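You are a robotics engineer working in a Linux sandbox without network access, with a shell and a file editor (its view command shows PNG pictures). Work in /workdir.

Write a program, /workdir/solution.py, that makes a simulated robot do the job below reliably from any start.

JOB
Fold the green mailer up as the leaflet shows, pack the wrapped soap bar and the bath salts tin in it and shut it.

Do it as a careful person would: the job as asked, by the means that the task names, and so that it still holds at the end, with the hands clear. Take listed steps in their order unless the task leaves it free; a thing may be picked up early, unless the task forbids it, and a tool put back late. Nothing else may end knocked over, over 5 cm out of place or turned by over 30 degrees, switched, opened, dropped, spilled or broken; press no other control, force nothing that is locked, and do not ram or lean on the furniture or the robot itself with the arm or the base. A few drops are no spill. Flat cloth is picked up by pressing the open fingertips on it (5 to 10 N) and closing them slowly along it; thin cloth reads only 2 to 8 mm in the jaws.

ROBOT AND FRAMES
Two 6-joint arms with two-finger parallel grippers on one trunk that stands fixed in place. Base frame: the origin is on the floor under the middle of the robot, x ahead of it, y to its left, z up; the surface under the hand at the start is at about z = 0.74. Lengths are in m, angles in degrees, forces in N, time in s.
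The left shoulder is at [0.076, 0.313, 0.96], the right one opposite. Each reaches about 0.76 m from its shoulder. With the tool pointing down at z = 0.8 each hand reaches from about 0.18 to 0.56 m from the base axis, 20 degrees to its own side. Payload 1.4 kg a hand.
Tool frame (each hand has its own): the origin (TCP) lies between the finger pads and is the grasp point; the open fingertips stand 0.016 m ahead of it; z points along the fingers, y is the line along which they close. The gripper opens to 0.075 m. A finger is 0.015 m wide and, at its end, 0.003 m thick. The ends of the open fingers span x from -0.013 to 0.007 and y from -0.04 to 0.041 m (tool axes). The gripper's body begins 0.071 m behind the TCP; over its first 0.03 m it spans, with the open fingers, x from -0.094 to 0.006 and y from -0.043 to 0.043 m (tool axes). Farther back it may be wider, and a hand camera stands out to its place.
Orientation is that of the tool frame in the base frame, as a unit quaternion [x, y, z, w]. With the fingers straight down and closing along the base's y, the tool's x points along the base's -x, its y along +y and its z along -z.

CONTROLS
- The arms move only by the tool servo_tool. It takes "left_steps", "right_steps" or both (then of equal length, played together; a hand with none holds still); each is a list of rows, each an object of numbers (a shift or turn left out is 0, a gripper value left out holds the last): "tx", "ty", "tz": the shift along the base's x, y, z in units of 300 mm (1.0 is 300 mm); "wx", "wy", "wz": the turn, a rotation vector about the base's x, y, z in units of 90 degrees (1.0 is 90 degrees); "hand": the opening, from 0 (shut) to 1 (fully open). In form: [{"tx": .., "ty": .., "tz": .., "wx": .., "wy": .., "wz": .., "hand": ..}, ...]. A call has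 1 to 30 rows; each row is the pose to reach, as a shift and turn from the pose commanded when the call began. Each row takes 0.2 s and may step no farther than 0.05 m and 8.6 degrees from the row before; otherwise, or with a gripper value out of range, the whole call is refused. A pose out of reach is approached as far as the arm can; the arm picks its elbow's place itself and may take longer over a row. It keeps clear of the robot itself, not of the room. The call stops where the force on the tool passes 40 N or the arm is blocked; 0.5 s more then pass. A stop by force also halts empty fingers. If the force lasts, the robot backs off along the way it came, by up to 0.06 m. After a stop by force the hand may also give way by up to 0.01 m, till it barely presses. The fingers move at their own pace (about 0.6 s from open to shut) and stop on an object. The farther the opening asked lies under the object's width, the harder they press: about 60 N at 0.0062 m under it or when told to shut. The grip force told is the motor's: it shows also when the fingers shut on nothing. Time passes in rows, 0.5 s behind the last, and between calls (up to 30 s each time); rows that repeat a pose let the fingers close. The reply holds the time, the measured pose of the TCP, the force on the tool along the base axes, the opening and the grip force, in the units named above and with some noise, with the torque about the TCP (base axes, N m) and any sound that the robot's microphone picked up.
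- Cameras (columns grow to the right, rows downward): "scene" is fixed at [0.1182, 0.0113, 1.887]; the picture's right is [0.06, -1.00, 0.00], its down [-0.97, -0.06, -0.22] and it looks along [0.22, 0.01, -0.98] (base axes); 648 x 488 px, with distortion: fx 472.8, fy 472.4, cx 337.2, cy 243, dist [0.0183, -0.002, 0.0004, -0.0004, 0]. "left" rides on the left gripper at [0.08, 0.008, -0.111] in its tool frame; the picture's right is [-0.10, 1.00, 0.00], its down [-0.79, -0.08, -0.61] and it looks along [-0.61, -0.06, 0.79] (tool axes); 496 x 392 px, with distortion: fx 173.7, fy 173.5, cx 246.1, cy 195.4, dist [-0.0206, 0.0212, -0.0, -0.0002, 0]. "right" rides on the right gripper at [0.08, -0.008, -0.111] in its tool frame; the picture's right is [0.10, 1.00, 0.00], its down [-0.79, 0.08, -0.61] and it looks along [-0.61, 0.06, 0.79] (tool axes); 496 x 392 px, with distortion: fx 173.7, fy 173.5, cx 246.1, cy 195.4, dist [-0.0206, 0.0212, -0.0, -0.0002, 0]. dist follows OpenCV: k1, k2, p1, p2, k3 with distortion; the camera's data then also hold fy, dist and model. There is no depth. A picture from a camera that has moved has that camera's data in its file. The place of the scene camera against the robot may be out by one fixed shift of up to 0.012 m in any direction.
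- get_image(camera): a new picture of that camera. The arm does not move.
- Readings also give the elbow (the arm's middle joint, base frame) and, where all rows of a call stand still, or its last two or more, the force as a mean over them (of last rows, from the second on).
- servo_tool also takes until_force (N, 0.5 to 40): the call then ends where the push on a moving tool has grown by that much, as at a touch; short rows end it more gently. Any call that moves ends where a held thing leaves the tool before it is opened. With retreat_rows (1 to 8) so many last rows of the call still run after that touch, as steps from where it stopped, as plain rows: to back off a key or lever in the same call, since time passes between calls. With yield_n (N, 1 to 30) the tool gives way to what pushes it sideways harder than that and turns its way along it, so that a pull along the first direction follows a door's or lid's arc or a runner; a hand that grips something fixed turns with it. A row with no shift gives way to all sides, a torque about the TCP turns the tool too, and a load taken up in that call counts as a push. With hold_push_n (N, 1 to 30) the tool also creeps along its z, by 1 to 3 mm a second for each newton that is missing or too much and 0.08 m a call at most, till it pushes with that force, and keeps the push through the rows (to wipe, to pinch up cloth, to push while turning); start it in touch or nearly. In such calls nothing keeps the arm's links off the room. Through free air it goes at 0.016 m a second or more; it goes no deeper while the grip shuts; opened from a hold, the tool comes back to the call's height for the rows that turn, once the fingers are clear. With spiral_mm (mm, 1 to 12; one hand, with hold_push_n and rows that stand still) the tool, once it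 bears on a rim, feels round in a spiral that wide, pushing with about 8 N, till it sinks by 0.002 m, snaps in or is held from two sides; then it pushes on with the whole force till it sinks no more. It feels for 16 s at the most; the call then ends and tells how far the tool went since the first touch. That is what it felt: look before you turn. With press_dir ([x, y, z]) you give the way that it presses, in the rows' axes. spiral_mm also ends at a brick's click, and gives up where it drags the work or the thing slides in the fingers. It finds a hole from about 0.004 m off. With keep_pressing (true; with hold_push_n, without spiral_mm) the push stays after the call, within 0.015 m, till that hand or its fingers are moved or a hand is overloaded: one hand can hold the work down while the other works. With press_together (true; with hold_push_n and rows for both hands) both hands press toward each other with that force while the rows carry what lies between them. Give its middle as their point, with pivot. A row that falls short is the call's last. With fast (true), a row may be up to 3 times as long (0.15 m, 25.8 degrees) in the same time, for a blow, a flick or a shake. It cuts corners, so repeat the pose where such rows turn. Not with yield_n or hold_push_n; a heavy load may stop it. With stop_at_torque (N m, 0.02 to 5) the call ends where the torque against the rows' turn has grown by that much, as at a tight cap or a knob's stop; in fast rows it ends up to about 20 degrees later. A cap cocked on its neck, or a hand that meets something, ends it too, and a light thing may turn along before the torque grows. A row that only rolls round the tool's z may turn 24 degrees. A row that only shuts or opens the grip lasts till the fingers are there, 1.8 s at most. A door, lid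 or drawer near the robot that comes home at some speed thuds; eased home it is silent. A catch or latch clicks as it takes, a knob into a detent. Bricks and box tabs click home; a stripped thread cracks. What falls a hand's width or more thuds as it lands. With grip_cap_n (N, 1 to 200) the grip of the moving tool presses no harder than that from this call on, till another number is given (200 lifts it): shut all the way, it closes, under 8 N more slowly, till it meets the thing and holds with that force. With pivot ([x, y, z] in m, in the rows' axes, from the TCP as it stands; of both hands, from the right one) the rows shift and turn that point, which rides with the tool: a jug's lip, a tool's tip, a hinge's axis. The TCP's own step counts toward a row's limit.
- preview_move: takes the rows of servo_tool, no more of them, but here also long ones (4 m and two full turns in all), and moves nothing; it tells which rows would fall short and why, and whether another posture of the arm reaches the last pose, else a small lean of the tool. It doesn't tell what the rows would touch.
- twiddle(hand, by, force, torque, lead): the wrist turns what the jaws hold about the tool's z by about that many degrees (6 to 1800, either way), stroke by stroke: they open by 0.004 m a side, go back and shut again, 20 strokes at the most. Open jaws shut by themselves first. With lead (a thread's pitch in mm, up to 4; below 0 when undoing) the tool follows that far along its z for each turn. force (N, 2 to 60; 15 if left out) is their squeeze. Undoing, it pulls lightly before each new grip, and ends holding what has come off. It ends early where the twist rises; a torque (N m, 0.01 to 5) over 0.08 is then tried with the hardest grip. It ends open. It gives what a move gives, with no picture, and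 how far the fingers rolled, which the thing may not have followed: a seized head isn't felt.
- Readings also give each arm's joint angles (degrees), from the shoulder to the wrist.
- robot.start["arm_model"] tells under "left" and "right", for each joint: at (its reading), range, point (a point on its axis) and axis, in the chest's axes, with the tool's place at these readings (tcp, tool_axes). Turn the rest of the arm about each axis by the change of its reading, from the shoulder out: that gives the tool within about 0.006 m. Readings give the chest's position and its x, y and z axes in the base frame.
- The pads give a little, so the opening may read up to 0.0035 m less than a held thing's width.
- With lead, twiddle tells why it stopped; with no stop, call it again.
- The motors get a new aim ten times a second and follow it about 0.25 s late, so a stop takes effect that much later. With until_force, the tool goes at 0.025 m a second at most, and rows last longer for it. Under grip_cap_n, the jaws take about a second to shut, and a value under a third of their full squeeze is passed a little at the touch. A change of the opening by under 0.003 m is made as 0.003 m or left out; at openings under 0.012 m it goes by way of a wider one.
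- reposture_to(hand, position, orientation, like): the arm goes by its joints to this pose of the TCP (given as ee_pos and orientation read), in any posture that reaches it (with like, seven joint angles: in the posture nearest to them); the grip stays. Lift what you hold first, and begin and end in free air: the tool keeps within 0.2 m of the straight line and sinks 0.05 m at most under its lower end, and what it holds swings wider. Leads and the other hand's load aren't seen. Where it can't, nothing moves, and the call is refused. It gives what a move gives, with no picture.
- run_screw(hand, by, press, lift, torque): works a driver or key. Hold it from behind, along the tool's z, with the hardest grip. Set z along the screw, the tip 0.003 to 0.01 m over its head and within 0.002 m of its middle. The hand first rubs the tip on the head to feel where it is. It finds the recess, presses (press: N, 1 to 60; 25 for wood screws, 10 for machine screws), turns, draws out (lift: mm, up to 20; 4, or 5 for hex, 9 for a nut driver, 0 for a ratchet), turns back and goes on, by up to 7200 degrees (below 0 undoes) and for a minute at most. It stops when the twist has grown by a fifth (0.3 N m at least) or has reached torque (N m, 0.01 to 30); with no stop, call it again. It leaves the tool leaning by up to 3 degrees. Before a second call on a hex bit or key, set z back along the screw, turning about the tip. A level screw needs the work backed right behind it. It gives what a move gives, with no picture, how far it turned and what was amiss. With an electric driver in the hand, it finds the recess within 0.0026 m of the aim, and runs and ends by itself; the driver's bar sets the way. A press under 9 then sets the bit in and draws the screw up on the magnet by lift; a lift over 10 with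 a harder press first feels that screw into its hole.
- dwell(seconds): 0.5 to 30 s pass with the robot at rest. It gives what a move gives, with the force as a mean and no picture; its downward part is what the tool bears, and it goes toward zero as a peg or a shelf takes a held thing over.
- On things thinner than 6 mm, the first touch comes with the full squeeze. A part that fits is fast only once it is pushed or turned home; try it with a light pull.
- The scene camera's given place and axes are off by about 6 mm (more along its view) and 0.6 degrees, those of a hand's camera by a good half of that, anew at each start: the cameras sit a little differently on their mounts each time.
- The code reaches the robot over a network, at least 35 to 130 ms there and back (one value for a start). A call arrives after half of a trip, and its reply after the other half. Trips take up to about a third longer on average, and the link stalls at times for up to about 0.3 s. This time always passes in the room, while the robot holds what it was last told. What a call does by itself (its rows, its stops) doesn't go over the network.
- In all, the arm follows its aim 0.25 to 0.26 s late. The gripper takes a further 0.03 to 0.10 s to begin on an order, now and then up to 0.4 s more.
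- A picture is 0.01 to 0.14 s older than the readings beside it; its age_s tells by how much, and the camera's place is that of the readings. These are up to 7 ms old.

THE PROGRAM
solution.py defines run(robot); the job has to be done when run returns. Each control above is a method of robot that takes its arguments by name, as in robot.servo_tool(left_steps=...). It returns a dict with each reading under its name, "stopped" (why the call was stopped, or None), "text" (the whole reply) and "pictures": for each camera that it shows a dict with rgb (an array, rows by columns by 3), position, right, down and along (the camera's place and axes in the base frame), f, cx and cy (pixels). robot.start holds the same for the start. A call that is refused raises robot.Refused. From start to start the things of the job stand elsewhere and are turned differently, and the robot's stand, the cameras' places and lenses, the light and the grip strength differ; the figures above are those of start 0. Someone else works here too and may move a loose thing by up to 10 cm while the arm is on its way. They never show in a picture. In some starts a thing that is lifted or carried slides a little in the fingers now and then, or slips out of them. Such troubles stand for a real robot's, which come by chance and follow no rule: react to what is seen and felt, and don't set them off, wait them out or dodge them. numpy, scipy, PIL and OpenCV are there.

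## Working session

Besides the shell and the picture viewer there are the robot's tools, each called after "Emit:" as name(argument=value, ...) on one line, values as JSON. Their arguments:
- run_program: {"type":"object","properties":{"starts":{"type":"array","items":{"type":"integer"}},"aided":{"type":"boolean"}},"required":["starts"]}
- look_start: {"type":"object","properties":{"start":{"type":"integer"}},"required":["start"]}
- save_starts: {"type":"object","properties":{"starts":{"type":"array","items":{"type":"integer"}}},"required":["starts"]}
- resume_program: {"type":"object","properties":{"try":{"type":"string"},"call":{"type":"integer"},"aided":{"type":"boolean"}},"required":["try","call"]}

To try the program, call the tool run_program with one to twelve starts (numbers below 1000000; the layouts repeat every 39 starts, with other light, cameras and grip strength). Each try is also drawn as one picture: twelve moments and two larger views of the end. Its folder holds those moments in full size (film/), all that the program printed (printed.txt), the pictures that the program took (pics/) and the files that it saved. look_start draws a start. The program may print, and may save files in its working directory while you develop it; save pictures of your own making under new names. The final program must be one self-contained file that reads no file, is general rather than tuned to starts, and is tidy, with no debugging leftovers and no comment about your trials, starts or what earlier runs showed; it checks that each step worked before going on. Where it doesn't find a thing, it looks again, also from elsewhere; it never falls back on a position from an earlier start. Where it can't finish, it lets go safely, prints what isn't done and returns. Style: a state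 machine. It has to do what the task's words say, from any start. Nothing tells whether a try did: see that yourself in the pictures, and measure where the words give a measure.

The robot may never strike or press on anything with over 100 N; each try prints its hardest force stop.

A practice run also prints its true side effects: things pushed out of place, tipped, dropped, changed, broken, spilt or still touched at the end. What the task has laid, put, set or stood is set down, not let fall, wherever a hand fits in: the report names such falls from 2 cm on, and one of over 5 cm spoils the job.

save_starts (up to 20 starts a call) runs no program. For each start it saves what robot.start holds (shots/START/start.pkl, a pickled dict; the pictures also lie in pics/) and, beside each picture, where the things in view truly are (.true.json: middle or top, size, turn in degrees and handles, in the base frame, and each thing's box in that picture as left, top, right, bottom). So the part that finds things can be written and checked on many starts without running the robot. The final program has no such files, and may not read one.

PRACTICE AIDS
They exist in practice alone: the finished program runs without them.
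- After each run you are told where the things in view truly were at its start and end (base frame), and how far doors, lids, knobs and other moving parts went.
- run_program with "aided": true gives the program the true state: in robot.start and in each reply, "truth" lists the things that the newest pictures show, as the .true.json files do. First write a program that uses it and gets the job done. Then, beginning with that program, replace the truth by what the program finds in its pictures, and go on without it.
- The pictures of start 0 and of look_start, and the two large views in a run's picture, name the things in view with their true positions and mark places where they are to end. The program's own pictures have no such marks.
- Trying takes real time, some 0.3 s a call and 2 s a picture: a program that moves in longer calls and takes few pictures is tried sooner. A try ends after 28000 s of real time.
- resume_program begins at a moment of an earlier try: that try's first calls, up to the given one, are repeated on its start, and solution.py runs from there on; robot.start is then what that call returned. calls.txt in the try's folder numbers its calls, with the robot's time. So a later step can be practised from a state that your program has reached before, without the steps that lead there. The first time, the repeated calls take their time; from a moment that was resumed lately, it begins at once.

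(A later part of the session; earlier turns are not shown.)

```bash
cd /workdir && cat src/h_fold.py && for s in 65 69 70; do echo == $s; grep -n -A6 "STEP fold the .* ears" runs/147_start$s/log.txt | cut -c1-260 | head -70; done
```

```text
    # ------------------------------------------------------------ hand poses about the mailer

    def axes(self, s, lean):
        """The axes of the hand on side s, for lean = (outward, toward the robot, twist).

        Upright and untwisted, the fingers close across the mailer's width and the camera is toward the robot;
        twisted by 90 degrees, the camera is on the hand's own side.
        """
        return self.box.pose.R @ rx(lean[1]) @ ry(s * lean[0]) @ rz(s * lean[2]) @ aim(-UP, (0, -1, 0))

    def key(self, s, x, y, z, lean, grip=0.0, **more):
        """A key at a place given in mm in the mailer's axes, with x counted toward the hand's own side."""
        return Key(self.box.at(s * x, y, z), self.axes(s, lean), grip, **more)

    def go(self, s, keys, **more):
        self.rig.move(**{HAND[s]: keys}, **more)

    def missed(self, s):
        """How far the hand is from its last key."""
        return np.linalg.norm(self.rig.tip(HAND[s]).t - self.rig.keys[HAND[s]].pose.t)

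    def height(self, s):
        """How high the fingertips are over the mailer's base."""
        return self.rig.tip(HAND[s]).t[2] - self.box.pose.t[2]

    def gripping(self, s, least, most):
        return least < self.rig.width(HAND[s]) < most

    def ready(self, s, grip=0.0):
        """Beside the mailer, with a good view of it."""
        keys = (self.key(s, 190, y, 110, (18, front, 10), grip) for y, front in ((-30, 5), (-70, 15), (-110, 25)))
        return next((key for key in keys if self.slack(s, key) > 2), self.park_key(HAND[s], grip))

    @staticmethod
    def backed(key, by):
        """The key drawn back along the fingers."""
        return Key(key.pose(vec(0, 0, -by)), key.pose.R, key.grip)

    @staticmethod
    def raised(key, by):
        return Key(key.pose.t + by * UP, key.pose.R, key.grip)

    def opened(self, s, grip):
        """The hand's last key, with this opening and no push."""
        pose = self.rig.keys[HAND[s]].pose
        return Key(pose.t, pose.R, grip, wait=2)

    def let_up(self, s):
        """The keys that take the pressing fingers off without dragging what they press on."""
        pose = self.rig.tip(HAND[s])
        return [Key(pose.t, pose.R, push=self.rig.keys[HAND[s]].push * UP / 3), Key(pose.t + 0.015 * UP, pose.R)]

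    def pin(self, s, wall):
        """Holds the base down with the shut fingers of this hand, out of the way of the wall that is to be folded."""
        self.unpin()
        x, y, lean, force = PINS[wall]
        over = self.key(s, max(x, 10) + 5, min(y, 0) - 12, 100, lean)
        self.pinned = (s, wall, over)
        self.go(s, [over, self.key(s, x, y, 40, lean), self.key(s, x, y, 12, lean),
                    self.key(s, x, y, 3, lean, speed=0.04), self.key(s, x, y, 1, lean, push=-force * UP, wait=1)],
                squeeze=40)
        self.check_place()

    def on_front(self, s, angle, grip, **more):
        """The key at which a hand has the front wall between its fingers."""
        return Key(self.box.folded(front=angle).at(s * 52, -98, 0, 'front'), self.axes(s, (33, 90 - angle, 90)), grip, **more)

    def take_front(self, s):
        rest = self.box.angles['front']
        astride = self.on_front(s, rest, 0.036, speed=0.06)
        self.go(s, [self.backed(astride, 0.07), astride])
        self.go(s, self.on_front(s, rest, 0.0, wait=5), squeeze=40)
        self.check_board(s, 'front wall')

    def check_board(self, s, name):
        if not self.gripping(s, 0.0005, 0.004):
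            raise Trouble(f'the {name} is not in the fingers')

    def steady(self, s):
        """Holds the front wall upright with this hand, and presses it on the table."""
        if not self.pinned or self.pinned[:2] != (s, None) or self.missed(s) > 0.011:
            self.unpin()
            self.take_front(s)
            self.pinned = (s, None, self.backed(self.on_front(s, 88, 0.036), 0.07))
            self.go(s, self.on_front(s, 91, 0.0, push=-4 * UP, speed=0.04), settle=0)
            self.hold_front(s, 91)
            self.box = self.box.folded(front=90.0)
            self.check_place()

    def hold_front(self, s, angle):
        self.go(s, self.on_front(s, angle, 0.0, push=-15 * UP, speed=0.04, wait=1))

    def unpin(self):
        """Takes the hand that holds the mailer down away."""
        if self.pinned:
            (s, _, over), self.pinned = self.pinned, None
            eased, lifted = self.let_up(s)
            if over.grip:
                lifted = Key(eased.pose.t + 0.002 * UP, eased.pose.R, wait=1)
                self.go(s, [eased, lifted, Key(lifted.pose.t, lifted.pose.R, over.grip, wait=3), over, self.ready(s)])
            else:
                self.go(s, [eased, lifted, over, self.ready(s)])

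    def check_hold(self, s, before):
        """Tells by the hand that steadies the mailer whether it has slid."""
        if np.linalg.norm((self.rig.tip(HAND[s]).t - before.t)[:2]) > 0.0045:
            raise Trouble('the mailer has slid')

    def check_place(self):
        before = self.box.pose
        self.see()
        if gap(before, self.box.pose) > 0.012:
            raise Trouble('the mailer had been moved')

    # ------------------------------------------------------------ folding

    def tip_up(self, s, panel, x, y, end, roll=0.0):
        """Bends the edge at (x, y) up off the table, by rocking the hand inward by this angle.

        The open hand stands astride the panel.  Its inner fingertip holds the blank down beyond the crease, while
        the outer one squeezes the edge and takes it along by friction.
        """
        self.unpin()
        press, share, squeeze, inward = EDGE_HOLDS[self.attempt % len(EDGE_HOLDS)]
        _, (crease_x, crease_y), (along_x, along_y), _ = PANELS[panel]
        lever = abs((s * x - crease_x) * along_y - (y - crease_y) * along_x) / 1000
        inset = OPENING - 0.008 - lever

        def key(angle, grip=OPENING, inner=0.0, outer=0.0, up=0.0, speed=0.03, wait=0, along=0.0):
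            out = self.box.way(along_y * -1, along_x)
            rocked = turn(np.cross(out, UP), angle)
            span = OPENING if grip == OPENING else inset * cos(angle) + np.sqrt(lever ** 2 - (inset * sin(angle)) ** 2)
            half = rocked @ out * span / 2
            foot = self.box.at(s * x, y, up + 0.2) - (lever + inset) * out + rocked @ UP * 0.0065 * sin(roll)
            return Key(foot + half, rocked @ self.axes(s, (0, roll, 90 * abs(along_x))), grip,
                       -(inner + outer) * UP - along * out, wait, speed, torque=np.cross(half, (inner - outer) * UP))

        self.go(s, key(-2, up=55, speed=None))
        self.check_place()
        self.go(s, [key(-2, up=10, speed=0.1), key(-2, up=1), key(-2, OPENING, press / 3, share),
                    key(-2, OPENING, press, share, wait=1)])
        self.go(s, key(-2, 0.03, press, share, wait=4), squeeze=squeeze)
        self.go(s, [key(a, 0.03, press, speed=0.06, along=np.interp(a, (0, 10), (0, inward))) for a in steps(-2, end, 5)])
        self.peek(s, 'tipped')
        self.go(s, [key(end, OPENING, press / 2, wait=2), key(end), key(end / 2, up=45, speed=0.1)], squeeze=40)
        self.go(s, [key(0, up=90, speed=None), self.ready(s)])

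    def on_face(self, s, panel, plan, angle, rest, gap=0.0, speed=0.06):
        """The key at which the shut fingers hold a panel at this angle by its outer face.

        plan gives, for some angles, the hand's lean and the point of the panel that the fingertips bear on.
        """
        bent = self.box.folded(**{panel: angle})
        *lean, x, y = between(plan, angle)
        _, crease, axis, _ = PANELS[panel]
        lever = abs(np.cross((*axis, 0), mm(s * x, y, 0) - mm(*crease, 0))[2])
        sprung = np.clip(angle - rest, 0, YIELD + (1 - SET) * (angle - YIELD)) if angle > 0 else 0
        force = CREASE * CREASE_LENGTH[panel] * np.radians(sprung) / lever
        R = self.axes(s, lean)
        gap += bent.pierced(panel, Pose(bent.at(s * x, y, 0, panel), R)(FINGERS))
        return Key(bent.at(s * x, y, -gap, panel), R, 0.0, force * bent.way(0, 0, 1, panel), speed=speed)

    def press_over(self, s, panel, plan, start, end, hold):
        """With the fingers behind a panel: folds it from start to end, holds it, and lets it spring back gently."""
        rest, sprung_to = self.box.angles[panel], SET * (end - YIELD) - 10
        self.go(s, [self.on_face(s, panel, plan, a, rest) for a in steps(start, end, 8)])
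        self.rig.trim(HAND[s], self.box.folded(**{panel: end}).way(0, 0, 1, panel)[None])
        self.peek(s, f'pressed {panel} {end}')
        self.rig.wait(hold)
        back = [self.on_face(s, panel, plan, a, sprung_to + 22, speed=0.09) for a in steps(end, sprung_to, 10)]
        self.go(s, [*back, self.backed(back[-1], 0.07), self.ready(s)])

    def fold(self, s, panel, plan, end, hold):
        """Reaches behind a panel that stands off the table and folds it to this angle."""
        rest = self.box.angles[panel]
        behind = self.on_face(s, panel, plan, rest - 6, rest, gap=8)
        start = self.raised(behind, 0.07) if behind.pose.R[2, 2] < -0.7 else self.backed(behind, 0.045)
        self.go(s, [start, behind], settle=0)
        self.press_over(s, panel, plan, rest - 6, end, hold)

== 65
126:STEP fold the left ears in 1
127-SAVED call 276 t=502.6 
128-[284] SEE 0.89 2.6s at [0.382 0.006] -85.7 off [ 2.5 -1.9 -0.4] err [ 1.3 -3.1  0.2] tilt 0 front=89(-2) back=92(+2) lid=-34 earFR=-14(+1) earBR=-43(+3) earFL=-14(+1) earBL=-43 wingL=17(+0)
129-   [288] pressed earBL 156 left tip [0.4109 0.0637 0.7675] box [-55.9  33.1  26.5] err [ 6.8 -1.4  4.7] [-0.5 -1.3  0.3] F [2.5, -1.3, -3.3] w 0.0
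130-   [288] PIN right tip [ 0.3296 -0.0502  0.7828] box [ 51.6 -56.6  41.8] err [ 0.8 -1.2 -0.2] [-0.5 -0.1  0.1] F [-0.2, -1.0, 18.1] w 0.0016
131-[296] SEE 0.87 9.4s at [0.382 0.006] -85.7 off [ 0.1  1.  -0. ] err [ 1.3 -2.1  0. ] tilt 0 front=89(-1) back=86(+1) lid=-34 earFR=-14(+1) earBR=-43(+2) earFL=-14(+2) earBL*=-45(+2) wingL=17(+1)
132:STEP fold the left ears in 2
133-SAVED call 296 t=554.6 
134-   [299] pressed earBL 156 left tip [0.4172 0.0643 0.7701] box [-55.   39.3  29.1] err [ 6.8 -0.6  4.5] [-0.5 -1.1  0.4] F [3.0, -1.6, -3.4] w 0.0
135-   [299] PIN right tip [ 0.3292 -0.0499  0.7828] box [ 52.3 -57.   41.8] err [ 0.5 -0.9 -0.2] [-0.1  0.   0. ] F [0.4, -0.2, 17.8] w 0.0016
136-[307] SEE 0.87 6.7s at [0.382 0.006] -85.8 off [-0.2 -0.1 -0.1] err [ 1.1 -2.2 -0.1] tilt 0 front=89(-1) back=87(+2) lid=-37 earFR=-14(+1) earBR=-44(+2) earFL=-14(+2) earBL*=-50(-0) wingL=17(+0)
137:STEP fold the left ears in 3
138-SAVED call 307 t=591.4 
139-   [309] pressed earBL 156 left tip [0.4149 0.0644 0.7644] box [-55.4  37.1  23.4] err [ 0.4  1.3 -0.5] [-0.1  0.   0.2] F [-2.8, 2.1, 2.8] w 0.0
140-   [309] PIN right tip [ 0.3291 -0.0497  0.7828] box [ 52.1 -56.7  41.8] err [ 0.4 -0.7 -0.2] [ 0.   0.1 -0.1] F [0.7, -0.9, 18.0] w 0.0016
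141-[317] SEE 0.87 6.1s at [0.382 0.007] -85.9 off [-0.   0.3 -0.1] err [ 1.1 -1.8 -0.1] tilt 0 front=89(-1) back=86(+1) lid=-36 earFR=-14(+1) earBR=-44(+2) earFL=-14(+2) earBL*=88(-2) wingL=17(+0)
142:STEP fold the left ears in 1
143-SAVED call 317 t=624.9 
144-   [321] pressed earFL 156 left tip [0.3377 0.0648 0.7612] box [-61.1 -40.   20.2] err [-8.3 -2.2 -0.1] [-0.5  1.4 -0.5] F [-4.3, 1.6, 2.1] w 0.0
145-   [321] PIN right tip [ 0.3289 -0.0496  0.7827] box [ 52.4 -56.9  41.7] err [ 0.2 -0.6 -0.3] [ 0.   0.1 -0.1] F [0.8, 0.3, 17.6] w 0.0016
146-[329] SEE 0.91 6.9s at [0.382 0.007] -85.9 off [-0.   0.1 -0. ] err [ 1.1 -1.7 -0.2] tilt 0 front=90(-1) back=86(+2) lid=-36 earFR=-14(+1) earBR=-44(+1) earFL*=85(-5) earBL=88(-2) wingL=17(+0)
147:STEP fold the right ears in 1
148-SAVED call 329 t=662.6 
149-[337] SEE 0.91 2.6s at [0.382 0.008] -85.9 off [-0.2  0.9 -0. ] err [ 0.9 -0.8 -0.1] tilt 0 front=90(-1) back=85(+1) lid=-36 earFR=-15(-0) earBR=-46 earFL=86(-4) earBL=90(+1) wingL=18(+2)
150-   [340] pressed earBR 156 right tip [ 0.4243 -0.0457  0.7686] box [56.4 38.6 27.6] err [ 4.5 -0.4  2.7] [ 0.4 -0.5 -0.7] F [2.8, 0.8, -3.8] w 0.0
151-   [340] PIN left tip [0.3213 0.0573 0.7802] box [-53.7 -56.7  39.2] err [-1.8  2.5 -2.8] [ 0.7  0.  -0.1] F [1.6, 0.3, 9.8] w 0.0018
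152-[348] SEE 0.92 9.4s at [0.381 0.008] -85.9 off [-0.6  0.6  0. ] err [ 0.4 -0.2 -0.2] tilt 0 front=90(-0) back=70(+0) lid=-35 earFR=-15(+0) earBR*=79(-0) earFL=87(-3) earBL=91(+1) wingL=19
153:STEP fold the right ears in 1
154-SAVED call 348 t=715.9 
155-   [353] pressed earFR 156 right tip [ 0.3476 -0.0526  0.7623] box [ 58.4 -37.8  21.3] err [-7.1  3.8  1.4] [0.6 1.3 0.5] F [-2.0, -0.7, -0.8] w 0.0
156-   [353] PIN left tip [0.3212 0.0577 0.78  ] box [-53.4 -56.3  39. ] err [-1.9  2.8 -2.9] [ 0.9  0.  -0.1] F [2.2, -0.9, 9.1] w 0.0018
157-[361] SEE 0.94 6.6s at [0.381 0.008] -85.9 off [-0.4 -0.4  0.1] err [ 1.  -0.6 -0.1] tilt 0 front=90(-0) back=72(+1) lid=-37 earFR*=87(-1) earBR=79(-1) earFL=88(-2) earBL=89(+0) wingL=18
158-STEP lift the right flap 1
159-SAVED call 361 t=758.2 
== 69
95:STEP fold the left ears in 1
96-SAVED call 211 t=389.4 
97-[219] SEE 0.85 2.3s at [0.38  0.008] -85.6 off [ 0.3 -0.8  0.1] err [ 0.4 -1.6 -0.7] tilt 0 front=89(-1) back=93(+1) lid=-34 earFR=-11(+1) earBR=-47(-0) earFL=-12(+0) earBL=-47 wingL=15(-1)
98-   [223] pressed earBL 156 left tip [0.4097 0.0639 0.7703] box [-53.9  34.4  29.3] err [ 7.6 -3.   7.6] [-0.8 -1.6  0.3] F [2.0, -0.6, -3.4] w 0.0
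99-   [223] PIN right tip [ 0.3276 -0.0485  0.7812] box [ 52.  -56.1  40.2] err [-0.4 -0.9 -1.8] [-0.5  0.4 -0. ] F [-2.1, -0.4, 14.8] w 0.0017
100-[231] SEE 0.87 5.7s at [0.379 0.008] -85.5 off [-0.7  0.4  0.1] err [-0.3 -1.2 -0.8] tilt 0 front=90(-1) back=87(+1) lid=-35 earFR=-12(+1) earBR=-47(-0) earFL=-12(+1) earBL*=-48(+0) wingL=15(-1)
101:STEP fold the left ears in 2
102-SAVED call 231 t=440.0 
103-   [233] pressed earBL 156 left tip [0.4123 0.0666 0.765 ] box [-55.9  38.   24. ] err [1.2 1.8 0. ] [0.2 0.  0.6] F [-1.8, 1.7, 2.7] w 0.0
104-   [233] PIN right tip [ 0.3276 -0.0482  0.7812] box [ 52.  -55.5  40.2] err [-0.4 -0.6 -1.8] [-0.4  0.5  0.1] F [-0.7, -0.4, 15.5] w 0.0017
105-[241] SEE 0.88 6.6s at [0.379 0.008] -85.5 off [0.2 0.2 0. ] err [-0.1 -1.  -0.7] tilt 0 front=90(-1) back=86(+1) lid=-36 earFR=-12(+1) earBR=-46(+0) earFL=-12(+0) earBL*=88(+0) wingL=16(-0)
106:STEP fold the left ears in 1
107-SAVED call 241 t=472.1 
108-   [246] pressed earFL 156 left tip [0.3371 0.0646 0.7625] box [-59.6 -37.3  21.5] err [-6.8 -4.   1.6] [-0.6  1.4 -0.3] F [-4.3, 0.9, 0.9] w 0.0
109-   [246] PIN right tip [ 0.3275 -0.0481  0.7811] box [ 52.  -55.8  40.1] err [-0.5 -0.5 -1.9] [-0.4  0.6  0.1] F [-1.2, -0.3, 15.4] w 0.0017
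110-[254] SEE 0.87 6.1s at [0.379 0.008] -85.4 off [-0.5  0.1  0.1] err [-0.5 -1.  -0.7] tilt 0 front=91(-1) back=85(+1) lid=-35 earFR=-11(+1) earBR=-46(-0) earFL*=89(-0) earBL=88(+0) wingL=16(-0)
111:STEP fold the right ears in 1
112-SAVED call 254 t=511.0 
113-[262] SEE 0.81 2.7s at [0.379 0.01 ] -85.8 off [ 0.3  1.7 -0.4] err [ 0.8  0.7 -0.7] tilt 0 front=89(-2) back=86(+1) lid=-36 earFR=-13(-0) earBR=-45 earFL=86(-3) earBL=90(+2) wingL=16(+0)
114-   [265] pressed earBR 156 right tip [ 0.4214 -0.0412  0.7692] box [54.1 38.7 28.2] err [4.9 2.  3.6] [ 0.7 -0.8 -0.3] F [2.1, 2.0, -3.9] w 0.0
115-   [265] PIN left tip [0.3173 0.0581 0.7813] box [-52.6 -57.8  40.3] err [-2.   2.5 -1.7] [ 0.8  0.4 -0.1] F [-0.8, 2.0, 15.5] w 0.0017
116-[273] SEE 0.75 8.8s at [0.378 0.009] -85.8 off [-0.5 -0.5 -0.1] err [ 0.3  0.2 -1.1] tilt 0 front=90(-1) back=73(+1) lid=-35 earFR=-13(-0) earBR*=83(-1) earFL=87(-2) earBL=88(+0) wingL=15
117:STEP fold the right ears in 1
118-SAVED call 273 t=562.3 
119-   [278] pressed earFR 156 right tip [ 0.3451 -0.0522  0.7614] box [ 59.  -37.6  20.4] err [-7.9  3.6  0.3] [0.3 1.8 0.1] F [-4.6, -2.0, 1.6] w 0.0
120-   [278] PIN left tip [0.3174 0.0577 0.7813] box [-52.6 -57.4  40.3] err [-1.9  2.1 -1.7] [0.6 0.6 0.1] F [-0.1, 1.0, 15.6] w 0.0017
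121-[286] SEE 0.80 6.4s at [0.378 0.009] -85.6 off [-0.4 -0.2  0.2] err [-0.1  0.1 -0.9] tilt 0 front=90(-1) back=74(+2) lid=-37 earFR*=88(-3) earBR=83(-1) earFL=88(-1) earBL=90(+1) wingL=17
122-STEP lift the right flap 1
123-SAVED call 286 t=603.4 
== 70
94:STEP fold the left ears in 1
95-SAVED call 216 t=396.9 
96-[224] SEE 0.87 2.4s at [0.389 0.01 ] -91.1 off [ 0.7 -1.1 -0. ] err [ 0.5  1.  -0.1] tilt 0 front=89(-2) back=92(+2) lid=-35 earFR=-13(+1) earBR=-46(-1) earFL=-13(+0) earBL=-48 wingL=15(-0)
97-   [227] pressed earBL 156 left tip [0.4259 0.0638 0.7677] box [-54.1  35.4  26.7] err [ 4.9 -2.1  4.4] [-0.9 -1.   0.2] F [1.2, -0.5, -3.8] w 0.0
98-   [227] PIN right tip [ 0.3316 -0.0421  0.7798] box [ 53.6 -56.9  38.8] err [-0.9 -2.7 -3.2] [-0.9  0.1  0.1] F [0.1, 1.7, 8.0] w 0.0017
99-[235] SEE 0.87 5.7s at [0.389 0.011] -90.8 off [-0.7  0.2  0.3] err [ 0.8  1.2 -0.6] tilt 0 front=90(-1) back=86(+2) lid=-35 earFR=-13(+1) earBR=-45(-0) earFL=-13(+0) earBL*=86(-0) wingL=15(-0)
100:STEP fold the left ears in 1
101-SAVED call 235 t=446.2 
102-   [239] pressed earFL 156 left tip [0.3509 0.0701 0.7612] box [-59.  -38.7  20.2] err [-7.2 -3.4  0.1] [-0.7  1.5 -0.2] F [-5.3, 0.7, 1.1] w 0.0
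103-   [239] PIN right tip [ 0.3315 -0.0427  0.7798] box [ 54.  -56.6  38.8] err [-1.1 -3.2 -3.2] [-0.9  0.2  0.1] F [0.2, 1.7, 8.4] w 0.0017
104-[247] SEE 0.89 6.0s at [0.389 0.01 ] -90.6 off [-0.1 -0.2  0.1] err [ 0.7  2.  -0.5] tilt 0 front=90(-1) back=86(+2) lid=-36 earFR=-13(+1) earBR=-45(+0) earFL*=86(-2) earBL=86(-0) wingL=15(-0)
105:STEP fold the right ears in 1
106-SAVED call 247 t=483.5 
107-[255] SEE 0.84 2.7s at [0.388 0.011] -90.4 off [-1.   0.7  0.3] err [ 0.7  2.6 -0. ] tilt 0 front=90(-1) back=85(+1) lid=-35 earFR=-14(-0) earBR=-44 earFL=84(-4) earBL=88(+1) wingL=15(-0)
108-   [258] pressed earBR 156 right tip [ 0.4268 -0.0442  0.77  ] box [55.  39.4 29. ] err [7.  1.4 4.1] [ 0.5 -1.2 -0.2] F [3.0, 0.8, -4.1] w 0.0
109-   [258] PIN left tip [0.3335 0.0649 0.7817] box [-53.6 -54.6  40.7] err [-0.6  1.9 -1.3] [ 0.6  0.2 -0. ] F [-1.4, 2.0, 15.8] w 0.0017
110-[266] SEE 0.86 6.3s at [0.387 0.01 ] -90.5 off [-0.4 -0.8 -0.1] err [ 0.3  1.8 -0.3] tilt 0 front=91(-0) back=87(+1) lid=-37 earFR=-14(-0) earBR*=-48(-1) earFL=85(-3) earBL=88(+1) wingL=15(-1)
111:STEP fold the right ears in 2
112-SAVED call 266 t=534.1 
113-   [269] pressed earBR 156 right tip [ 0.4244 -0.0457  0.7682] box [55.6 37.6 27.2] err [6.2 1.  2.7] [ 0.4 -1.  -0.3] F [2.4, 1.3, -5.1] w 0.0
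114-   [269] PIN left tip [0.3335 0.0643 0.7818] box [-53.7 -54.2  40.8] err [-0.5  1.3 -1.2] [0.6 0.2 0.1] F [-1.1, 2.3, 16.3] w 0.0017
115-[277] SEE 0.85 6.3s at [0.387 0.01 ] -90.4 off [ 0.2 -0.5  0. ] err [ 0.5  2.3 -0.3] tilt 0 front=91(-1) back=87(+1) lid=-38 earFR=0(+14) earBR*=-49(-1) earFL=86(-2) earBL=89(+2) wingL=15(-1)
116:STEP fold the right ears in 3
117-SAVED call 277 t=567.6 
118-   [280] pressed earBR 156 right tip [ 0.4259 -0.0461  0.7684] box [55.5 38.8 27.4] err [5.4 0.2 3.2] [ 0.2 -0.8 -0.3] F [1.7, 1.0, -3.4] w 0.0
119-   [280] PIN left tip [0.3336 0.064  0.7818] box [-54.  -54.2  40.8] err [-0.4  1.  -1.2] [0.6 0.3 0.1] F [0.5, 1.8, 16.4] w 0.0017
120-[288] SEE 0.85 8.7s at [0.388 0.009] -90.4 off [ 0.2 -0.4  0. ] err [-0.3  1.9 -0.2] tilt 0 front=91(-0) back=74(+1) lid=-38 earFR=-14(+0) earBR*=83(-0) earFL=85(-3) earBL=88(+1) wingL=16(+0)
121:STEP fold the right ears in 1
122-SAVED call 288 t=601.3 
123-   [293] pressed earFR 156 right tip [ 0.3471 -0.0516  0.7605] box [ 61.1 -40.1  19.5] err [-10.9   2.3  -0. ] [0.6 1.8 0.2] F [-4.8, -1.0, 0.6] w 0.0
124-   [293] PIN left tip [0.3337 0.0638 0.7817] box [-54.2 -54.3  40.7] err [-0.4  0.8 -1.3] [ 0.5  0.5 -0. ] F [-0.8, 1.3, 16.2] w 0.0017
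125-[301] SEE 0.86 5.7s at [0.387 0.009] -90.5 off [-0.3 -0.5 -0.1] err [-0.6  1.4 -0.3] tilt 0 front=91(-0) back=74(+1) lid=-37 earFR*=90(+1) earBR=83(-0) earFL=87(-1) earBL=88(+1) wingL=16
126-STEP lift the right flap 1
127-SAVED call 301 t=642.3 
```

```bash
cd /workdir && cat src/i_walls.py && ./odd 147
```

```text
    # ------------------------------------------------------------ the front and back walls

    def lift_front(self):
        self.tip_up(LEFT, 'front', 45, -117.6, 37)

    def lift_wing(self):
        self.tip_up(LEFT, 'wingL', 135.5, 182, 47, roll=17)

    def on_wing(self, s, back, lid, wing, grip=0.0, out=0.0, force=0.0, pull=0.0, **more):
        """The key at which a hand has the lid's wing between its fingers, out mm short of their full depth."""
        name, slant = 'wing' + LETTER[s], -14
        box = self.box.folded(back=back, lid=lid, **{name: wing})
        R = aim(box.way(-s * cos(slant), sin(slant), 0, name), box.way(0, -1, 0, name))
        return Key(box.at(s * 99, 180, 0, name) - R[:, 2] * out / 1000, R, grip, box.way(0, pull, force, 'back'), **more)

    def take_lid(self, out):
        """Pins the base down and takes the lid by its left wing.  A lid that lies low is lifted as the fingers close."""
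        self.pin(RIGHT, 'back')
        back, lid, rest = (self.box.angles[name] for name in ('back', 'lid', 'wingL'))
        steep, wing = max(lid, 22 - back), max(rest, np.interp(back + lid, (10, 60), (36, 10)))
        start = self.on_wing(LEFT, back, steep, wing, 0.032, 75).carried(Pose(self.box.way(0, -0.016)))
        beside = self.box.at(-135.5, 179, 0, 'wingL') + self.box.way(-0.022, 0, 0.005, 'lid')

        def nearing(share, grip, **more):
            place = self.on_wing(LEFT, back, lid + share * (steep - lid), rest + share * (wing - rest), out=out).pose.t
            return Key(place, start.pose.R, grip, **more)

        self.go(LEFT, [start, Key(beside, start.pose.R, speed=0.06), nearing(0.15, 0.03, speed=0.04)])
        self.peek(LEFT, 'astride')
        self.go(LEFT, [nearing(share, grip, speed=0.02, wait=wait)
                       for share, grip, wait in ((0.3, 0.016, 2), (0.6, 0.007, 0), (1, 0.0, 5))], squeeze=60)
        self.peek(LEFT, 'gripped')
        self.check_board(LEFT, 'wing')

    def raise_lid(self, out=20, end=76):
        """Bends the back wall's crease a first time, so that the lid stands off the table and gives a full hold."""
        self.take_lid(out)
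        first, rest = max(self.box.angles['back'], 0) + 8, SET * (end - YIELD)

        def key(back, force=0.0, grip=0.0, out=out, **more):
            return self.on_wing(LEFT, back, np.interp(back, (8, 24), (14, 0)), 30, grip, out, force, force and 2.5, **more)

        self.go(LEFT, [key(a, a / 35) for a in steps(first, end, 8)], speed=0.08)
        self.peek(LEFT, 'raised')
        self.go(LEFT, [key(a) for a in steps(end, rest, 10)], speed=0.08)
        self.go(LEFT, [key(rest, grip=0.032, wait=3), key(rest, grip=0.032, out=75), self.ready(LEFT)])

    def fold_back_wall(self):
        """Folds the back wall over by the lid's wing, the lid staying upright."""
        self.take_lid(0)

        def key(*angles, **more):
            return self.on_wing(LEFT, *angles, **more)

        self.go(LEFT, [key(a, lid, wing, force=force, pull=pull) for a in steps(self.box.angles['back'] + 8, 162, 8)
                       for lid, wing, force, pull in [between(BACK_WALL_PLAN, a)]], speed=0.08)
        self.rig.trim('left', self.box.folded(back=162).way(0, 0, 1, 'back')[None], most=0.02)
        self.peek(LEFT, 'back over')
        self.rig.wait(12)
        self.go(LEFT, [key(a, np.interp(a, (88, 162), (-24, -70)), 10, force=np.interp(a, (88, 162), (0, 2)))
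                       for a in steps(150, 88, 10)], speed=0.08)
        self.go(LEFT, [key(88, -24, 10, 0.04, wait=3), key(88, -24, 15, 0.04, 55),
                       self.key(LEFT, 220, 60, 150, (50, 0, 20)), self.ready(LEFT)])

    def fold_front_wall(self):
        """Pushes the raised front wall up by its edge, then over by its face."""
        self.pin(RIGHT, 'front')
        box, rest = self.box, self.box.angles['front']

        def key(angle, gap, push=0.0, down=0.0, lift=0.0, speed=0.04):
            edge = box.folded(front=angle).at(-40, -117.6, 0, 'front')
            return Key(edge + box.way(0, -gap / 1000) + (lift - 0.008) * UP,
                       self.axes(LEFT, between(FRONT_PLAN, angle)[:3]), 0.0,
                       push * box.way(0, 1, 0.5 * (angle > rest)) - down * UP, speed=speed)

        self.go(LEFT, [key(rest, 10, lift=0.07, speed=None), key(rest, 10, lift=0.02, speed=0.08), key(rest, 10),
                       key(rest, 10, 0, 1), key(rest, 2, 3, 1), key(rest, 2, 3)])
        self.go(LEFT, [key(a, 2, np.interp(a, (40, 60), (3, 2.5))) for a in steps(rest, 60, 5)])
        self.peek(LEFT, '60')
        self.press_over(LEFT, 'front', FRONT_PLAN, 70, 150, 10)

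    def touch_up(self, s):
        """Pushes the back wall upright where it leans outward."""
        rest = self.box.angles['back']
        behind = self.on_face(s, 'back', BACK_PLAN, rest - 4, rest, gap=7)
        start = self.backed(behind, 0.05)
        self.go(s, [start, behind, *[self.on_face(s, 'back', BACK_PLAN, a, rest - 12) for a in (rest, 97)]])
        self.rig.trim(HAND[s], self.box.way(0, 1)[None], most=0.006)
        self.peek(s, 'touch up')
        self.go(s, [behind, start, self.ready(s)])
        self.box = self.box.folded(back=86.0)
        self.check_place()

    # ------------------------------------------------------------ the side walls

    def fold_ear(self, s, wall):
        self.steady(-s)
        self.fold(s, ear_name(s, wall), FRONT_EAR_PLAN if wall == 'front' else BACK_EAR_PLAN, 156, 5)

    def lift_flap(self, s):
        self.tip_up(s, 'inner' + LETTER[s], 217, -37, 38)

    def on_flap(self, s, outer, top, inner, reach, side, force, opening=0.0, off=3.5, **more):
        """The key at which a finger bears on a side flap, reach mm beyond its last crease, with these creases' angles.

        It is the inner finger, or the outer one if the opening is given below zero.
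        """
        letter = LETTER[s]
        box = self.box.folded(**{'outer' + letter: outer, 'top' + letter: top, 'inner' + letter: inner})
        R = self.axes(s, (side, 12, 0))
        out = R[:, 1] * np.sign(R[:, 1] @ box.way(s, 0))
        way = unit(box.way(0, 0, 1, 'top' + letter) + box.way(0, 0, 1, 'inner' + letter))
        return Key(box.at(s * (157.6 + reach), -8, -off, 'inner' + letter) + out * opening / 2000, R,
                   abs(opening) / 1000, force * way, **more)

    def roll_side(self, s):
        """Stands the outer wall up and rolls the inner wall in over the ears, till the tabs click."""
        self.steady(-s)
        if self.box.angles['back'] < 83:
            self.touch_up(s)
        wall = [name + LETTER[s] for name in ('outer', 'top', 'inner')]
        outer, top, inner = (self.box.angles[name] for name in wall)
        if top + inner < 70:
            astride = self.raise_flap(s, outer)
        elif outer < 80:
            astride = self.raise_half_rolled(s, outer)
        else:
            self.go(s, self.key(s, 82, -8, 90, (0, 8, 0), 0.036))
            astride = True
        if astride:
            self.go(s, self.key(s, 80, -8, 12, (0, 8, 0), 0.028), speed=0.05)
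            self.peek(s, 'rolled')
        clicked = astride and self.missed(s) < 0.012 and self.seat_tabs(s)
        free = self.opened(s, 0.028)
        self.go(s, [free, self.backed(free, 0.075), self.ready(s)], speed=0.1, squeeze=40)
        if clicked:
            ears = [ear_name(s, 'front'), ear_name(s, 'back')]
            self.lock(*wall, *ears, *(() if self.loose & {ear_name(-s, 'front')} else ('front', 'back')))

    def raise_flap(self, s, rest):
        """Gets behind a side flap, stands it up and bends its narrow top over.  Tells whether the hand kept hold."""
        rise = [self.on_flap(s, outer, 10, *row) for outer, row in FLAP_PLAN.items() if outer > rest - 8]
        held = self.rig.tip(HAND[-s])
        if rest < 12:
            self.go(s, [self.key(s, 245, -20, 60, (30, 10, 0)), self.key(s, 236, -8, 14, (54, 10, 0)),
                        *[self.key(s, x, -8, z, (54, 10, 0), speed=0.05) for x, z in ((230, 4), (200, 3), (170, 4))]])
        else:
            behind = self.on_flap(s, rest - 8, 0, 0, 5, 54, 0, off=6, speed=0.05)
            self.go(s, [self.backed(behind, 0.07), behind])
        self.go(s, rise, speed=0.06)
        self.rig.trim(HAND[s], UP[None], most=0.006)
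        self.peek(s, 'outer up')
        self.check_hold(-s, held)
        self.go(s, [self.on_flap(s, 90, top, inner, 5, side, force, 28, 0.6, wait=2)
                    for top, inner, side, force in TOP_ARC], speed=0.04)
        self.peek(s, 'arc')
        for force in (16, 19, 22):
            if self.height(s) > 0.049:
                self.go(s, self.on_flap(s, 90, 90, 30, 7, 14, force, 28, 0.6, wait=2), speed=0.04)
                self.peek(s, f'harder {force}')
        if self.missed(s) > 0.028:
            return False
        if self.height(s) > 0.049:                # the finger rests on the wall's top: ease off and slide it inward
            self.go(s, [self.on_flap(s, 90, 95, 5, 3, 14, 2, 28, 0.6),
                        self.on_flap(s, 90, 95, 12, 18, 10, 2, 28, 0.6, wait=1)], speed=0.04)
            self.peek(s, 'slid in')
        self.go(s, [self.on_flap(s, 90, 90, 58, 22, 6, 4, 28, 1), self.on_flap(s, 90, 90, 68, 32, 2, 2.5, 28, 1)], speed=0.04)
        return True

    def raise_half_rolled(self, s, rest):
        """Pushes a wall that has sprung back upright with the outer finger, the other one over the inner wall."""
        def key(angle, force, reach=-19, lean=32, off=1, **more):
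            return self.on_flap(s, angle, 0, 0, reach, min(66, 90 - angle + lean), force, -36, off, **more)

        behind = key(max(rest - 10, 8), 0, off=5, speed=0.04)
        beside = behind.carried(Pose(self.box.way(s * 0.03, 0)))
        self.go(s, [self.backed(beside, 0.04), beside, behind])
        self.peek(s, 'behind')
        self.go(s, [key(a, 1.5) for a in steps(max(rest, 10), 91, 10)], speed=0.06)
        self.peek(s, 'outer up')
        self.go(s, [key(90, 1.5, -24, 12), key(90, 0, -36, 3, 2)], speed=0.04)
        return self.missed(s) < 0.025

    def seat_tabs(self, s):
        """Astride the rolled wall: pinches the tabs over their slots and drags them down.  Tells whether they clicked."""
        def key(z, grip=0.0, **more):
            return self.key(s, 88, -8, z, (0, 8, 0), grip, **more)

        clicks = self.rig.clicks
        self.go(s, key(10, wait=7), speed=0.03, squeeze=22)
        self.peek(s, 'pinched')
        if not self.gripping(s, 0.004, 0.02):
            return False
        for front, height, squeeze, force in TAB_PULLS:
            self.hold_front(-s, front)
            self.go(s, [self.opened(s, 0.016), key(height, 0.016)], speed=0.05)
            self.go(s, key(height, wait=7), squeeze=squeeze)
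            self.go(s, [key(height - 2, push=-force * UP, wait=2), key(height - 2)], speed=0.01)
            self.peek(s, 'dragged')
            if self.rig.clicks > clicks:
                break
        self.hold_front(-s, 91)
        return self.rig.clicks > clicks

    def lock(self, *creases):
        """Notes that these creases are held square from now on."""
        self.box = self.box.folded(**dict.fromkeys(creases, 90.0))
        self.loose -= set(creases)

    def locked(self, crease):
        return self.box.angles[crease] == 90 and crease not in self.loose

== runs/147_start65 Done: the mailer is folded, packed and shut.
lift the front wall 2;lift the front wall 3;lift the front wall 4;lift the lid's wing 2;fold the left ears in 2;fold the left ears in 3;
== runs/147_start69 Done: the mailer is folded, packed and shut.
lift the front wall 2;lift the front wall 3;fold the left ears in 2;pack the tin 2;
   TEXT 363 stopped in row 5 (right hand) 40 N 
   TEXT 477 stopped in row 8 (right hand): the held thing left the tool; the commanded pose is now the measure
TROUBLE the tin is not in the fingers
== runs/147_start70 Done: the mailer is folded, packed and shut.
lift the front wall 2;fold the right ears in 2;fold the right ears in 3;
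TROUBLE the soap is not in the fingers
== runs/147_start71 Done: the mailer is folded, packed and shut.
lift the front wall 2;lift the front wall 3;lift the lid's wing 2;
== runs/147_start72 Done: the mailer is folded, packed and shut.
roll the right wall in 2;
   [305] harder 16 right box [101.9 -14.4  56. ] err [-6.5 -9.1  0.3] [-0.5  2.2 -0.5] F [1.5, 0.4, 21.6] w 0.
   [306] harder 19 right box [102.3 -13.4  56.3] err [-5.5 -9.5  0.6] [-0.8  2.3 -0.5] F [-0.3, -0.4, 22.3] w 
   [307] harder 22 right box [104.9 -16.   54.9] err [ -7.9 -12.2  -0.8] [-1.1  2.3 -0.7] F [3.4, 3.4, 21.2] w
   [308] slid in right box [ 97.  -11.1  61.7] err [ -2.6 -14.8   7.2] [-2.1  0.9 -0.3] F [-5.0, -7.1, 7.7] w 
== runs/147_start73 Done: the mailer is folded, packed and shut.

   TEXT 150 stopped in row 9 (right hand) 40 N 
   TEXT 342 stopped in row 4 (right hand) 40 N 
== runs/147_start74 Done: the mailer is folded, packed and shut.
lift the front wall 2;lift the front wall 3;lift the lid's wing 2;
   [329] harder 16 right box [ 99.6 -14.   39. ] err [ -6.3  -6.7 -16.7] [-1.8  2.  -0.7] F [0.5, 3.0, 8.6] w 
== runs/147_start75 Done: the mailer is folded, packed and shut.
lift the front wall 2;roll the right wall in 2;
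   TEXT 295 stopped in row 11 (right hand): the arm was blocked; the commanded pose is now the measured one
== runs/147_start76 Done: the mailer is folded, packed and shut.
lift the front wall 2;lift the front wall 3;
TROUBLE the tin is not in the fingers
   [350] harder 16 right box [ 98.4 -13.9  40.5] err [ -7.3  -4.  -15.2] [-1.2  2.4 -0.5] F [2.3, 4.6, 7.1] w 
== runs/147_start77 Done: the mailer is folded, packed and shut.
fold the back wall up 2;
```

```bash
cd /workdir && grep -n "EAR_PLAN" -A3 src/g_job.py | head -30; for r in runs/13[4-9]_* runs/14[0-7]_*; do if [ -f $r/log.txt ]; then n=$(grep -c "STEP fold the .* ears in [2-9]" $r/log.txt); m=$(grep -c "STEP fold the .* ears in 1" $r/log.txt); [ $m -gt 0 ] && echo "$r $m $n"; fi; done; ls runs/147_start65 runs/147_start65/pics | head -40
```

```text
10:FRONT_EAR_PLAN = {0: (20, 25, 90, 129, -72), 35: (25, 22, 90, 128, -80), 80: (50, 8, 80, 125, -92),
11-                  150: (38, -12, 80, 122, -76)}
12:BACK_EAR_PLAN = {0: (60, 10, 0, 128, 90), 80: (45, 30, 0, 128, 99), 150: (25, 53, 0, 128, 79)}
13-BACK_WALL_PLAN = {24: (0, 30, 1.0, 2), 50: (-8, 26, 1.7, 0.5), 90: (-14, 18, 2.1, 0),      # lid, wing, push, pull
14-                  140: (-52, 13, 3.0, 0), 162: (-70, 10, 4.0, 0)}
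15-FLAP_PLAN = {15: (42, 11, 52, 1.5, 0, 3.5), 35: (40, 9, 50, 1.5, 0, 3.5), 48: (35, 7, 48, 1.5, 14, 3.5),
runs/134_start3 4 0
runs/134_start4 4 0
runs/134_start5 4 0
runs/134_start6 4 0
runs/134_start7 4 0
runs/135_start1 4 0
runs/135_start10 4 0
runs/135_start13 4 0
runs/135_start26 4 0
runs/135_start5 4 0
runs/135_start7 4 0
runs/135_start8 4 0
runs/135_start9 4 0
runs/137_start39 4 0
runs/137_start41 4 0
runs/137_start44 4 0
runs/137_start50 4 0
runs/137_start51 4 0
runs/137_start53 4 0
runs/137_start54 4 1
runs/137_start55 4 0
runs/137_start56 4 0
runs/137_start57 4 0
runs/140_start64 4 0
runs/140_start66 4 0
runs/147_start65 4 2
runs/147_start69 4 1
runs/147_start70 4 2
runs/147_start71 4 0
runs/147_start72 4 0
runs/147_start73 4 0
runs/147_start74 4 0
runs/147_start75 4 0
runs/147_start76 4 0
runs/147_start77 4 0
runs/147_start65:
calls.txt
film
film.png
log.txt
pics
printed.txt
see_0060.pkl
see_0068.pkl
see_0079.pkl
see_0087.pkl
see_0096.pkl
see_0105.pkl
see_0109.pkl
see_0113.pkl
see_0125.pkl
see_0129.pkl
see_0141.pkl
see_0145.pkl
see_0157.pkl
see_0161.pkl
see_0173.pkl
see_0177.pkl
see_0189.pkl
see_0193.pkl
see_0205.pkl
see_0209.pkl
see_0220.pkl
see_0229.pkl
see_0238.pkl
see_0242.pkl
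see_0246.pkl
see_0260.pkl
see_0265.pkl
see_0276.pkl
see_0284.pkl
see_0296.pkl
see_0307.pkl
see_0317.pkl
see_0329.pkl
```

```bash
cd /workdir && sed -n 1,60p src/g_job.py && cat src/e_model.py | head -80
```

```text
# ---------------------------------------------------------------- the job

LEFT, RIGHT = -1, 1
HAND = {LEFT: 'left', RIGHT: 'right'}
LETTER = {LEFT: 'L', RIGHT: 'R'}
EDGE_HOLDS = ((16, 4, 17, 3), (16, 4, 17, 0), (19, 4, 20, 3), (17, 5, 13, 0))     # push of each fingertip, squeeze, inward push
PINS = {'back': (-12, -34, (28, 28, 90), 17), 'front': (28, 24, (30, 8, 90), 20)}     # by wall: place, lean, push
FRONT_PLAN = {10: (22, 6, 90, 40, -108), 45: (30, 16, 90, 40, -108), 90: (36, 25, 95, 42, -108),
              125: (42, 30, 105, 62, -106)}
FRONT_EAR_PLAN = {0: (20, 25, 90, 129, -72), 35: (25, 22, 90, 128, -80), 80: (50, 8, 80, 125, -92),
                  150: (38, -12, 80, 122, -76)}
BACK_EAR_PLAN = {0: (60, 10, 0, 128, 90), 80: (45, 30, 0, 128, 99), 150: (25, 53, 0, 128, 79)}
BACK_WALL_PLAN = {24: (0, 30, 1.0, 2), 50: (-8, 26, 1.7, 0.5), 90: (-14, 18, 2.1, 0),      # lid, wing, push, pull
                  140: (-52, 13, 3.0, 0), 162: (-70, 10, 4.0, 0)}
FLAP_PLAN = {15: (42, 11, 52, 1.5, 0, 3.5), 35: (40, 9, 50, 1.5, 0, 3.5), 48: (35, 7, 48, 1.5, 14, 3.5),
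             60: (32, 5, 46, 1.5, 28, 3.5), 75: (30, 4, 45, 1.5, 28, 2), 91: (26, 5, 42, 1.5, 28, 1)}
TOP_ARC = ((20, 32, 40, 6), (36, 36, 36, 9.5), (55, 40, 30, 11), (78, 42, 22, 12), (95, 45, 14, 12.5))    # top, inner wall, lean, push
TAB_PULLS = ((85, 50, 8, 15), (83, 24, 4, 10), (81, 50, 14, 24),       # front wall's angle, height, squeeze, pull
             (85, 52, 20, 30), (88, 52, 24, 32), (83, 52, 16, 30))
BACK_PLAN = {0: (74, 3, 0, 78, 86)}
ASTRIDE = {56: (35, 26, 90), 68: (35, 12, 90)}          # the hand's lean, by the lid's angle
DRAG_SPOTS = [(-190, -25), (190, -25), (-196, 15), (196, 15), (-115, -85), (115, -85), (-115, 85), (115, 85),
              (-110, 185), (110, 185), (0, 255), (0, 170), (0, 0), (0, -85)]
ASIDE_DEPTHS = {LEFT: (0.5, 0.45, 0.4), RIGHT: (0.37, 0.33, 0.29)}
ASIDE_HEADINGS = {LEFT: (5,), RIGHT: (20, 50, 80, -20)}
PACKED_AT = {'soap': (-20, 3, 90), 'tin': (38, 0, 180)}
SURVEY_VIEWS = ((0.33, 0.10, 0.92, -20, 0, 0), (0.30, 0.02, 0.86, 10, 20, -15), (0.40, 0.02, 0.87, -50, 15, 15),
                (0.36, -0.03, 0.86, -90, 25, 0), (0.28, 0.04, 0.85, -100, -5, -15), (0.38, 0.12, 0.85, -110, 10, 25),
                (0.35, 0.14, 0.85, -45, -10, -10))
LOOKOUTS = [(0.27, 0.36, 0.95, -25), (0.36, 0.36, 0.93, 25), (0.40, 0.25, 0.99, -20), (0.30, 0.22, 0.97, -80)]
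HOME = Mailer.lying(0.38, 0.0, -86).pose
PLACES = sorted((Mailer.lying(0.38 + 0.012 * i, 0.025 * j, -86 + 4 * k).pose
                 for i in range(-5, 9) for j in range(-3, 8) for k in range(-6, 6)),
                key=lambda pose: gap(pose, HOME))
AMPLE = 10.0                  # slack beyond this is of no further use
SIDE_VIEWS = [(30, 5, 85), (10, 5, 70), (-10, 10, 50)]
FREE_DOUBT, PRESSED_DOUBT, SCENE_DOUBT = (0.0015, 0.4), (0.006, 2.0), (0.0015, 0.08)    # of a camera's pose: m, degrees
CREASE = 0.8                  # a crease's stiffness, in N m per radian and metre
YIELD, SET = 15.0, 0.6        # a crease keeps about this share of what it is bent beyond this angle
CREASE_LENGTH = {name: np.ptp(OUTLINE[name] @ vec(*PANELS[name][2], 0)) for name in NAMES[1:]}


def steps(first, last, size):
    return np.linspace(first, last, max(1, int(np.ceil(abs(last - first) / size))) + 1)


def between(table, at):
    """The row of a table of rows by number, interpolated."""
    return [np.interp(at, list(table), column) for column in np.transpose(list(table.values()))]


def ear_name(s, wall):
    return f'ear{wall[0].upper()}{LETTER[s]}'


def hand_axes(yaw, out=0.0, roll=0.0):
    """Fingers down with the camera on the side opposite the heading yaw; out tilts them toward that heading."""
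    return rz(yaw) @ ry(-out) @ rx(roll) @ DOWN


# ---------------------------------------------------------------- the mailer's shape

def _panels():
    """The flat blank in mm, x to the right and y toward the lid.

    For each panel: the panel it hangs on, a point of its crease, the crease's axis, its outline.
    """
    ear = [(88.4, 58.5), (137, 58.5), (139.5, 61), (139.5, 101), (115, 114.5), (88.4, 116.5)]
    notch = [(-10.5, -117.6), (-7.4, -110.2), (0, -107.1), (7.4, -110.2), (10.5, -117.6)]
    corner = [(77.7, 227.3), (77.7, 263), (76, 271.5), (71.2, 279), (64, 283.8), (55.5, 285.5)]
    panels = {
        'base': (None, None, None, [(-90.8, -56), (90.8, -56), (90.8, 56), (-90.8, 56)]),
        'front': ('base', (0, -56), (-1, 0), [(-88.4, -56), (-88.4, -117.6), *notch, (88.4, -117.6), (88.4, -56)]),
        'back': ('base', (0, 56), (1, 0), [(-88.4, 56), (88.4, 56), (88.4, 118), (-88.4, 118)]),
        'lid': ('back', (0, 118), (1, 0), [(-82.6, 118), (82.6, 118), (82.6, 227.3), (-82.6, 227.3)]),
        'tuck': ('lid', (0, 227.3), (1, 0), corner + [(-x, y) for x, y in corner[::-1]])}
    for side, s in (('R', 1), ('L', -1)):
        for name, parent, x, outline in (
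                ('outer', 'base', 90.8, [(90.8, -56), (152.8, -56), (152.8, 56), (90.8, 56)]),
                ('top', 'outer' + side, 152.8, [(152.8, -53.6), (157.6, -53.6), (157.6, 53.6), (152.8, 53.6)]),
                ('inner', 'top' + side, 157.6, [(157.6, -53.6), (217, -50.5), (217, 50.5), (157.6, 53.6)]),
                ('earF', 'front', 88.4, [(x, -y) for x, y in ear[::-1]]),
                ('earB', 'back', 88.4, ear),
                ('wing', 'lid', 82.6, [(82.6, 122), (95, 124), (110, 134), (124, 150), (135.5, 167), (135.5, 204),
                                       (82.6, 223.5)])):
            panels[name + side] = (parent, (s * x, 0), (0, -s), [(s * a, b) for a, b in outline[::s]])
    return panels


PANELS = _panels()
NAMES = list(PANELS)
OUTLINE = {name: np.array([mm(x, y, 0) for x, y in panel[3]]) for name, panel in PANELS.items()}


def _along(outline, step):
    """Points along an outline, and its direction at each."""
    points, ways = [], []
    for a, b in zip(outline, np.roll(outline, -1, 0)):
        count = max(1, int(np.linalg.norm(b - a) / step))
        points += [a + (b - a) * (k + 0.5) / count for k in range(count)]
        ways += [unit(b - a)] * count
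    return np.array(points), np.array(ways)


_RIMS = [_along(OUTLINE[name], 0.005) for name in NAMES]
RIM, RIM_WAY = (np.vstack(part) for part in zip(*_RIMS))
RIM_PANEL = np.concatenate([np.full(len(points), i) for i, (points, _) in enumerate(_RIMS)])
FINE_OUTLINE = {name: np.array([a + (b - a) * k / 4 for a, b in zip(Q, np.roll(Q, -1, 0)) for k in range(4)])
                for name, Q in OUTLINE.items()}


def _flat_map():
    numbers = np.full((640, 640), -1, np.int16)
    for i, name in enumerate(NAMES):
        cv2.fillPoly(numbers, [np.round((OUTLINE[name][:, :2] * 1000 + 320) * 16).astype(np.int32)], i, shift=4)
    return numbers


def panel_at(points, numbers=_flat_map()):
    """The number of the panel at each of these points of the flat blank, or -1."""
    cells = np.clip(points[..., :2] * 1000 + 320.5, 0, 639).astype(int)
    return numbers[cells[..., 1], cells[..., 0]]


def lineage(name):
    """A panel and those that it hangs on."""
    return [name] + lineage(PANELS[name][0]) if name else []


RIM_CUT = panel_at(RIM + 0.0018 * np.cross(RIM_WAY, UP)) < 0            # cut edges, as against creases
RIM_HANGS_ON = np.array([[crease in lineage(name) for crease in NAMES] for name in NAMES])[RIM_PANEL]


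class Mailer:
    """The mailer's pose and the angle of each crease, in degrees from flat."""

    def __init__(self, pose, angles=None):
        self.pose = pose
        self.angles = {name: 0.0 for name in NAMES[1:]} | (angles or {})
        self.panels = {'base': pose}
```

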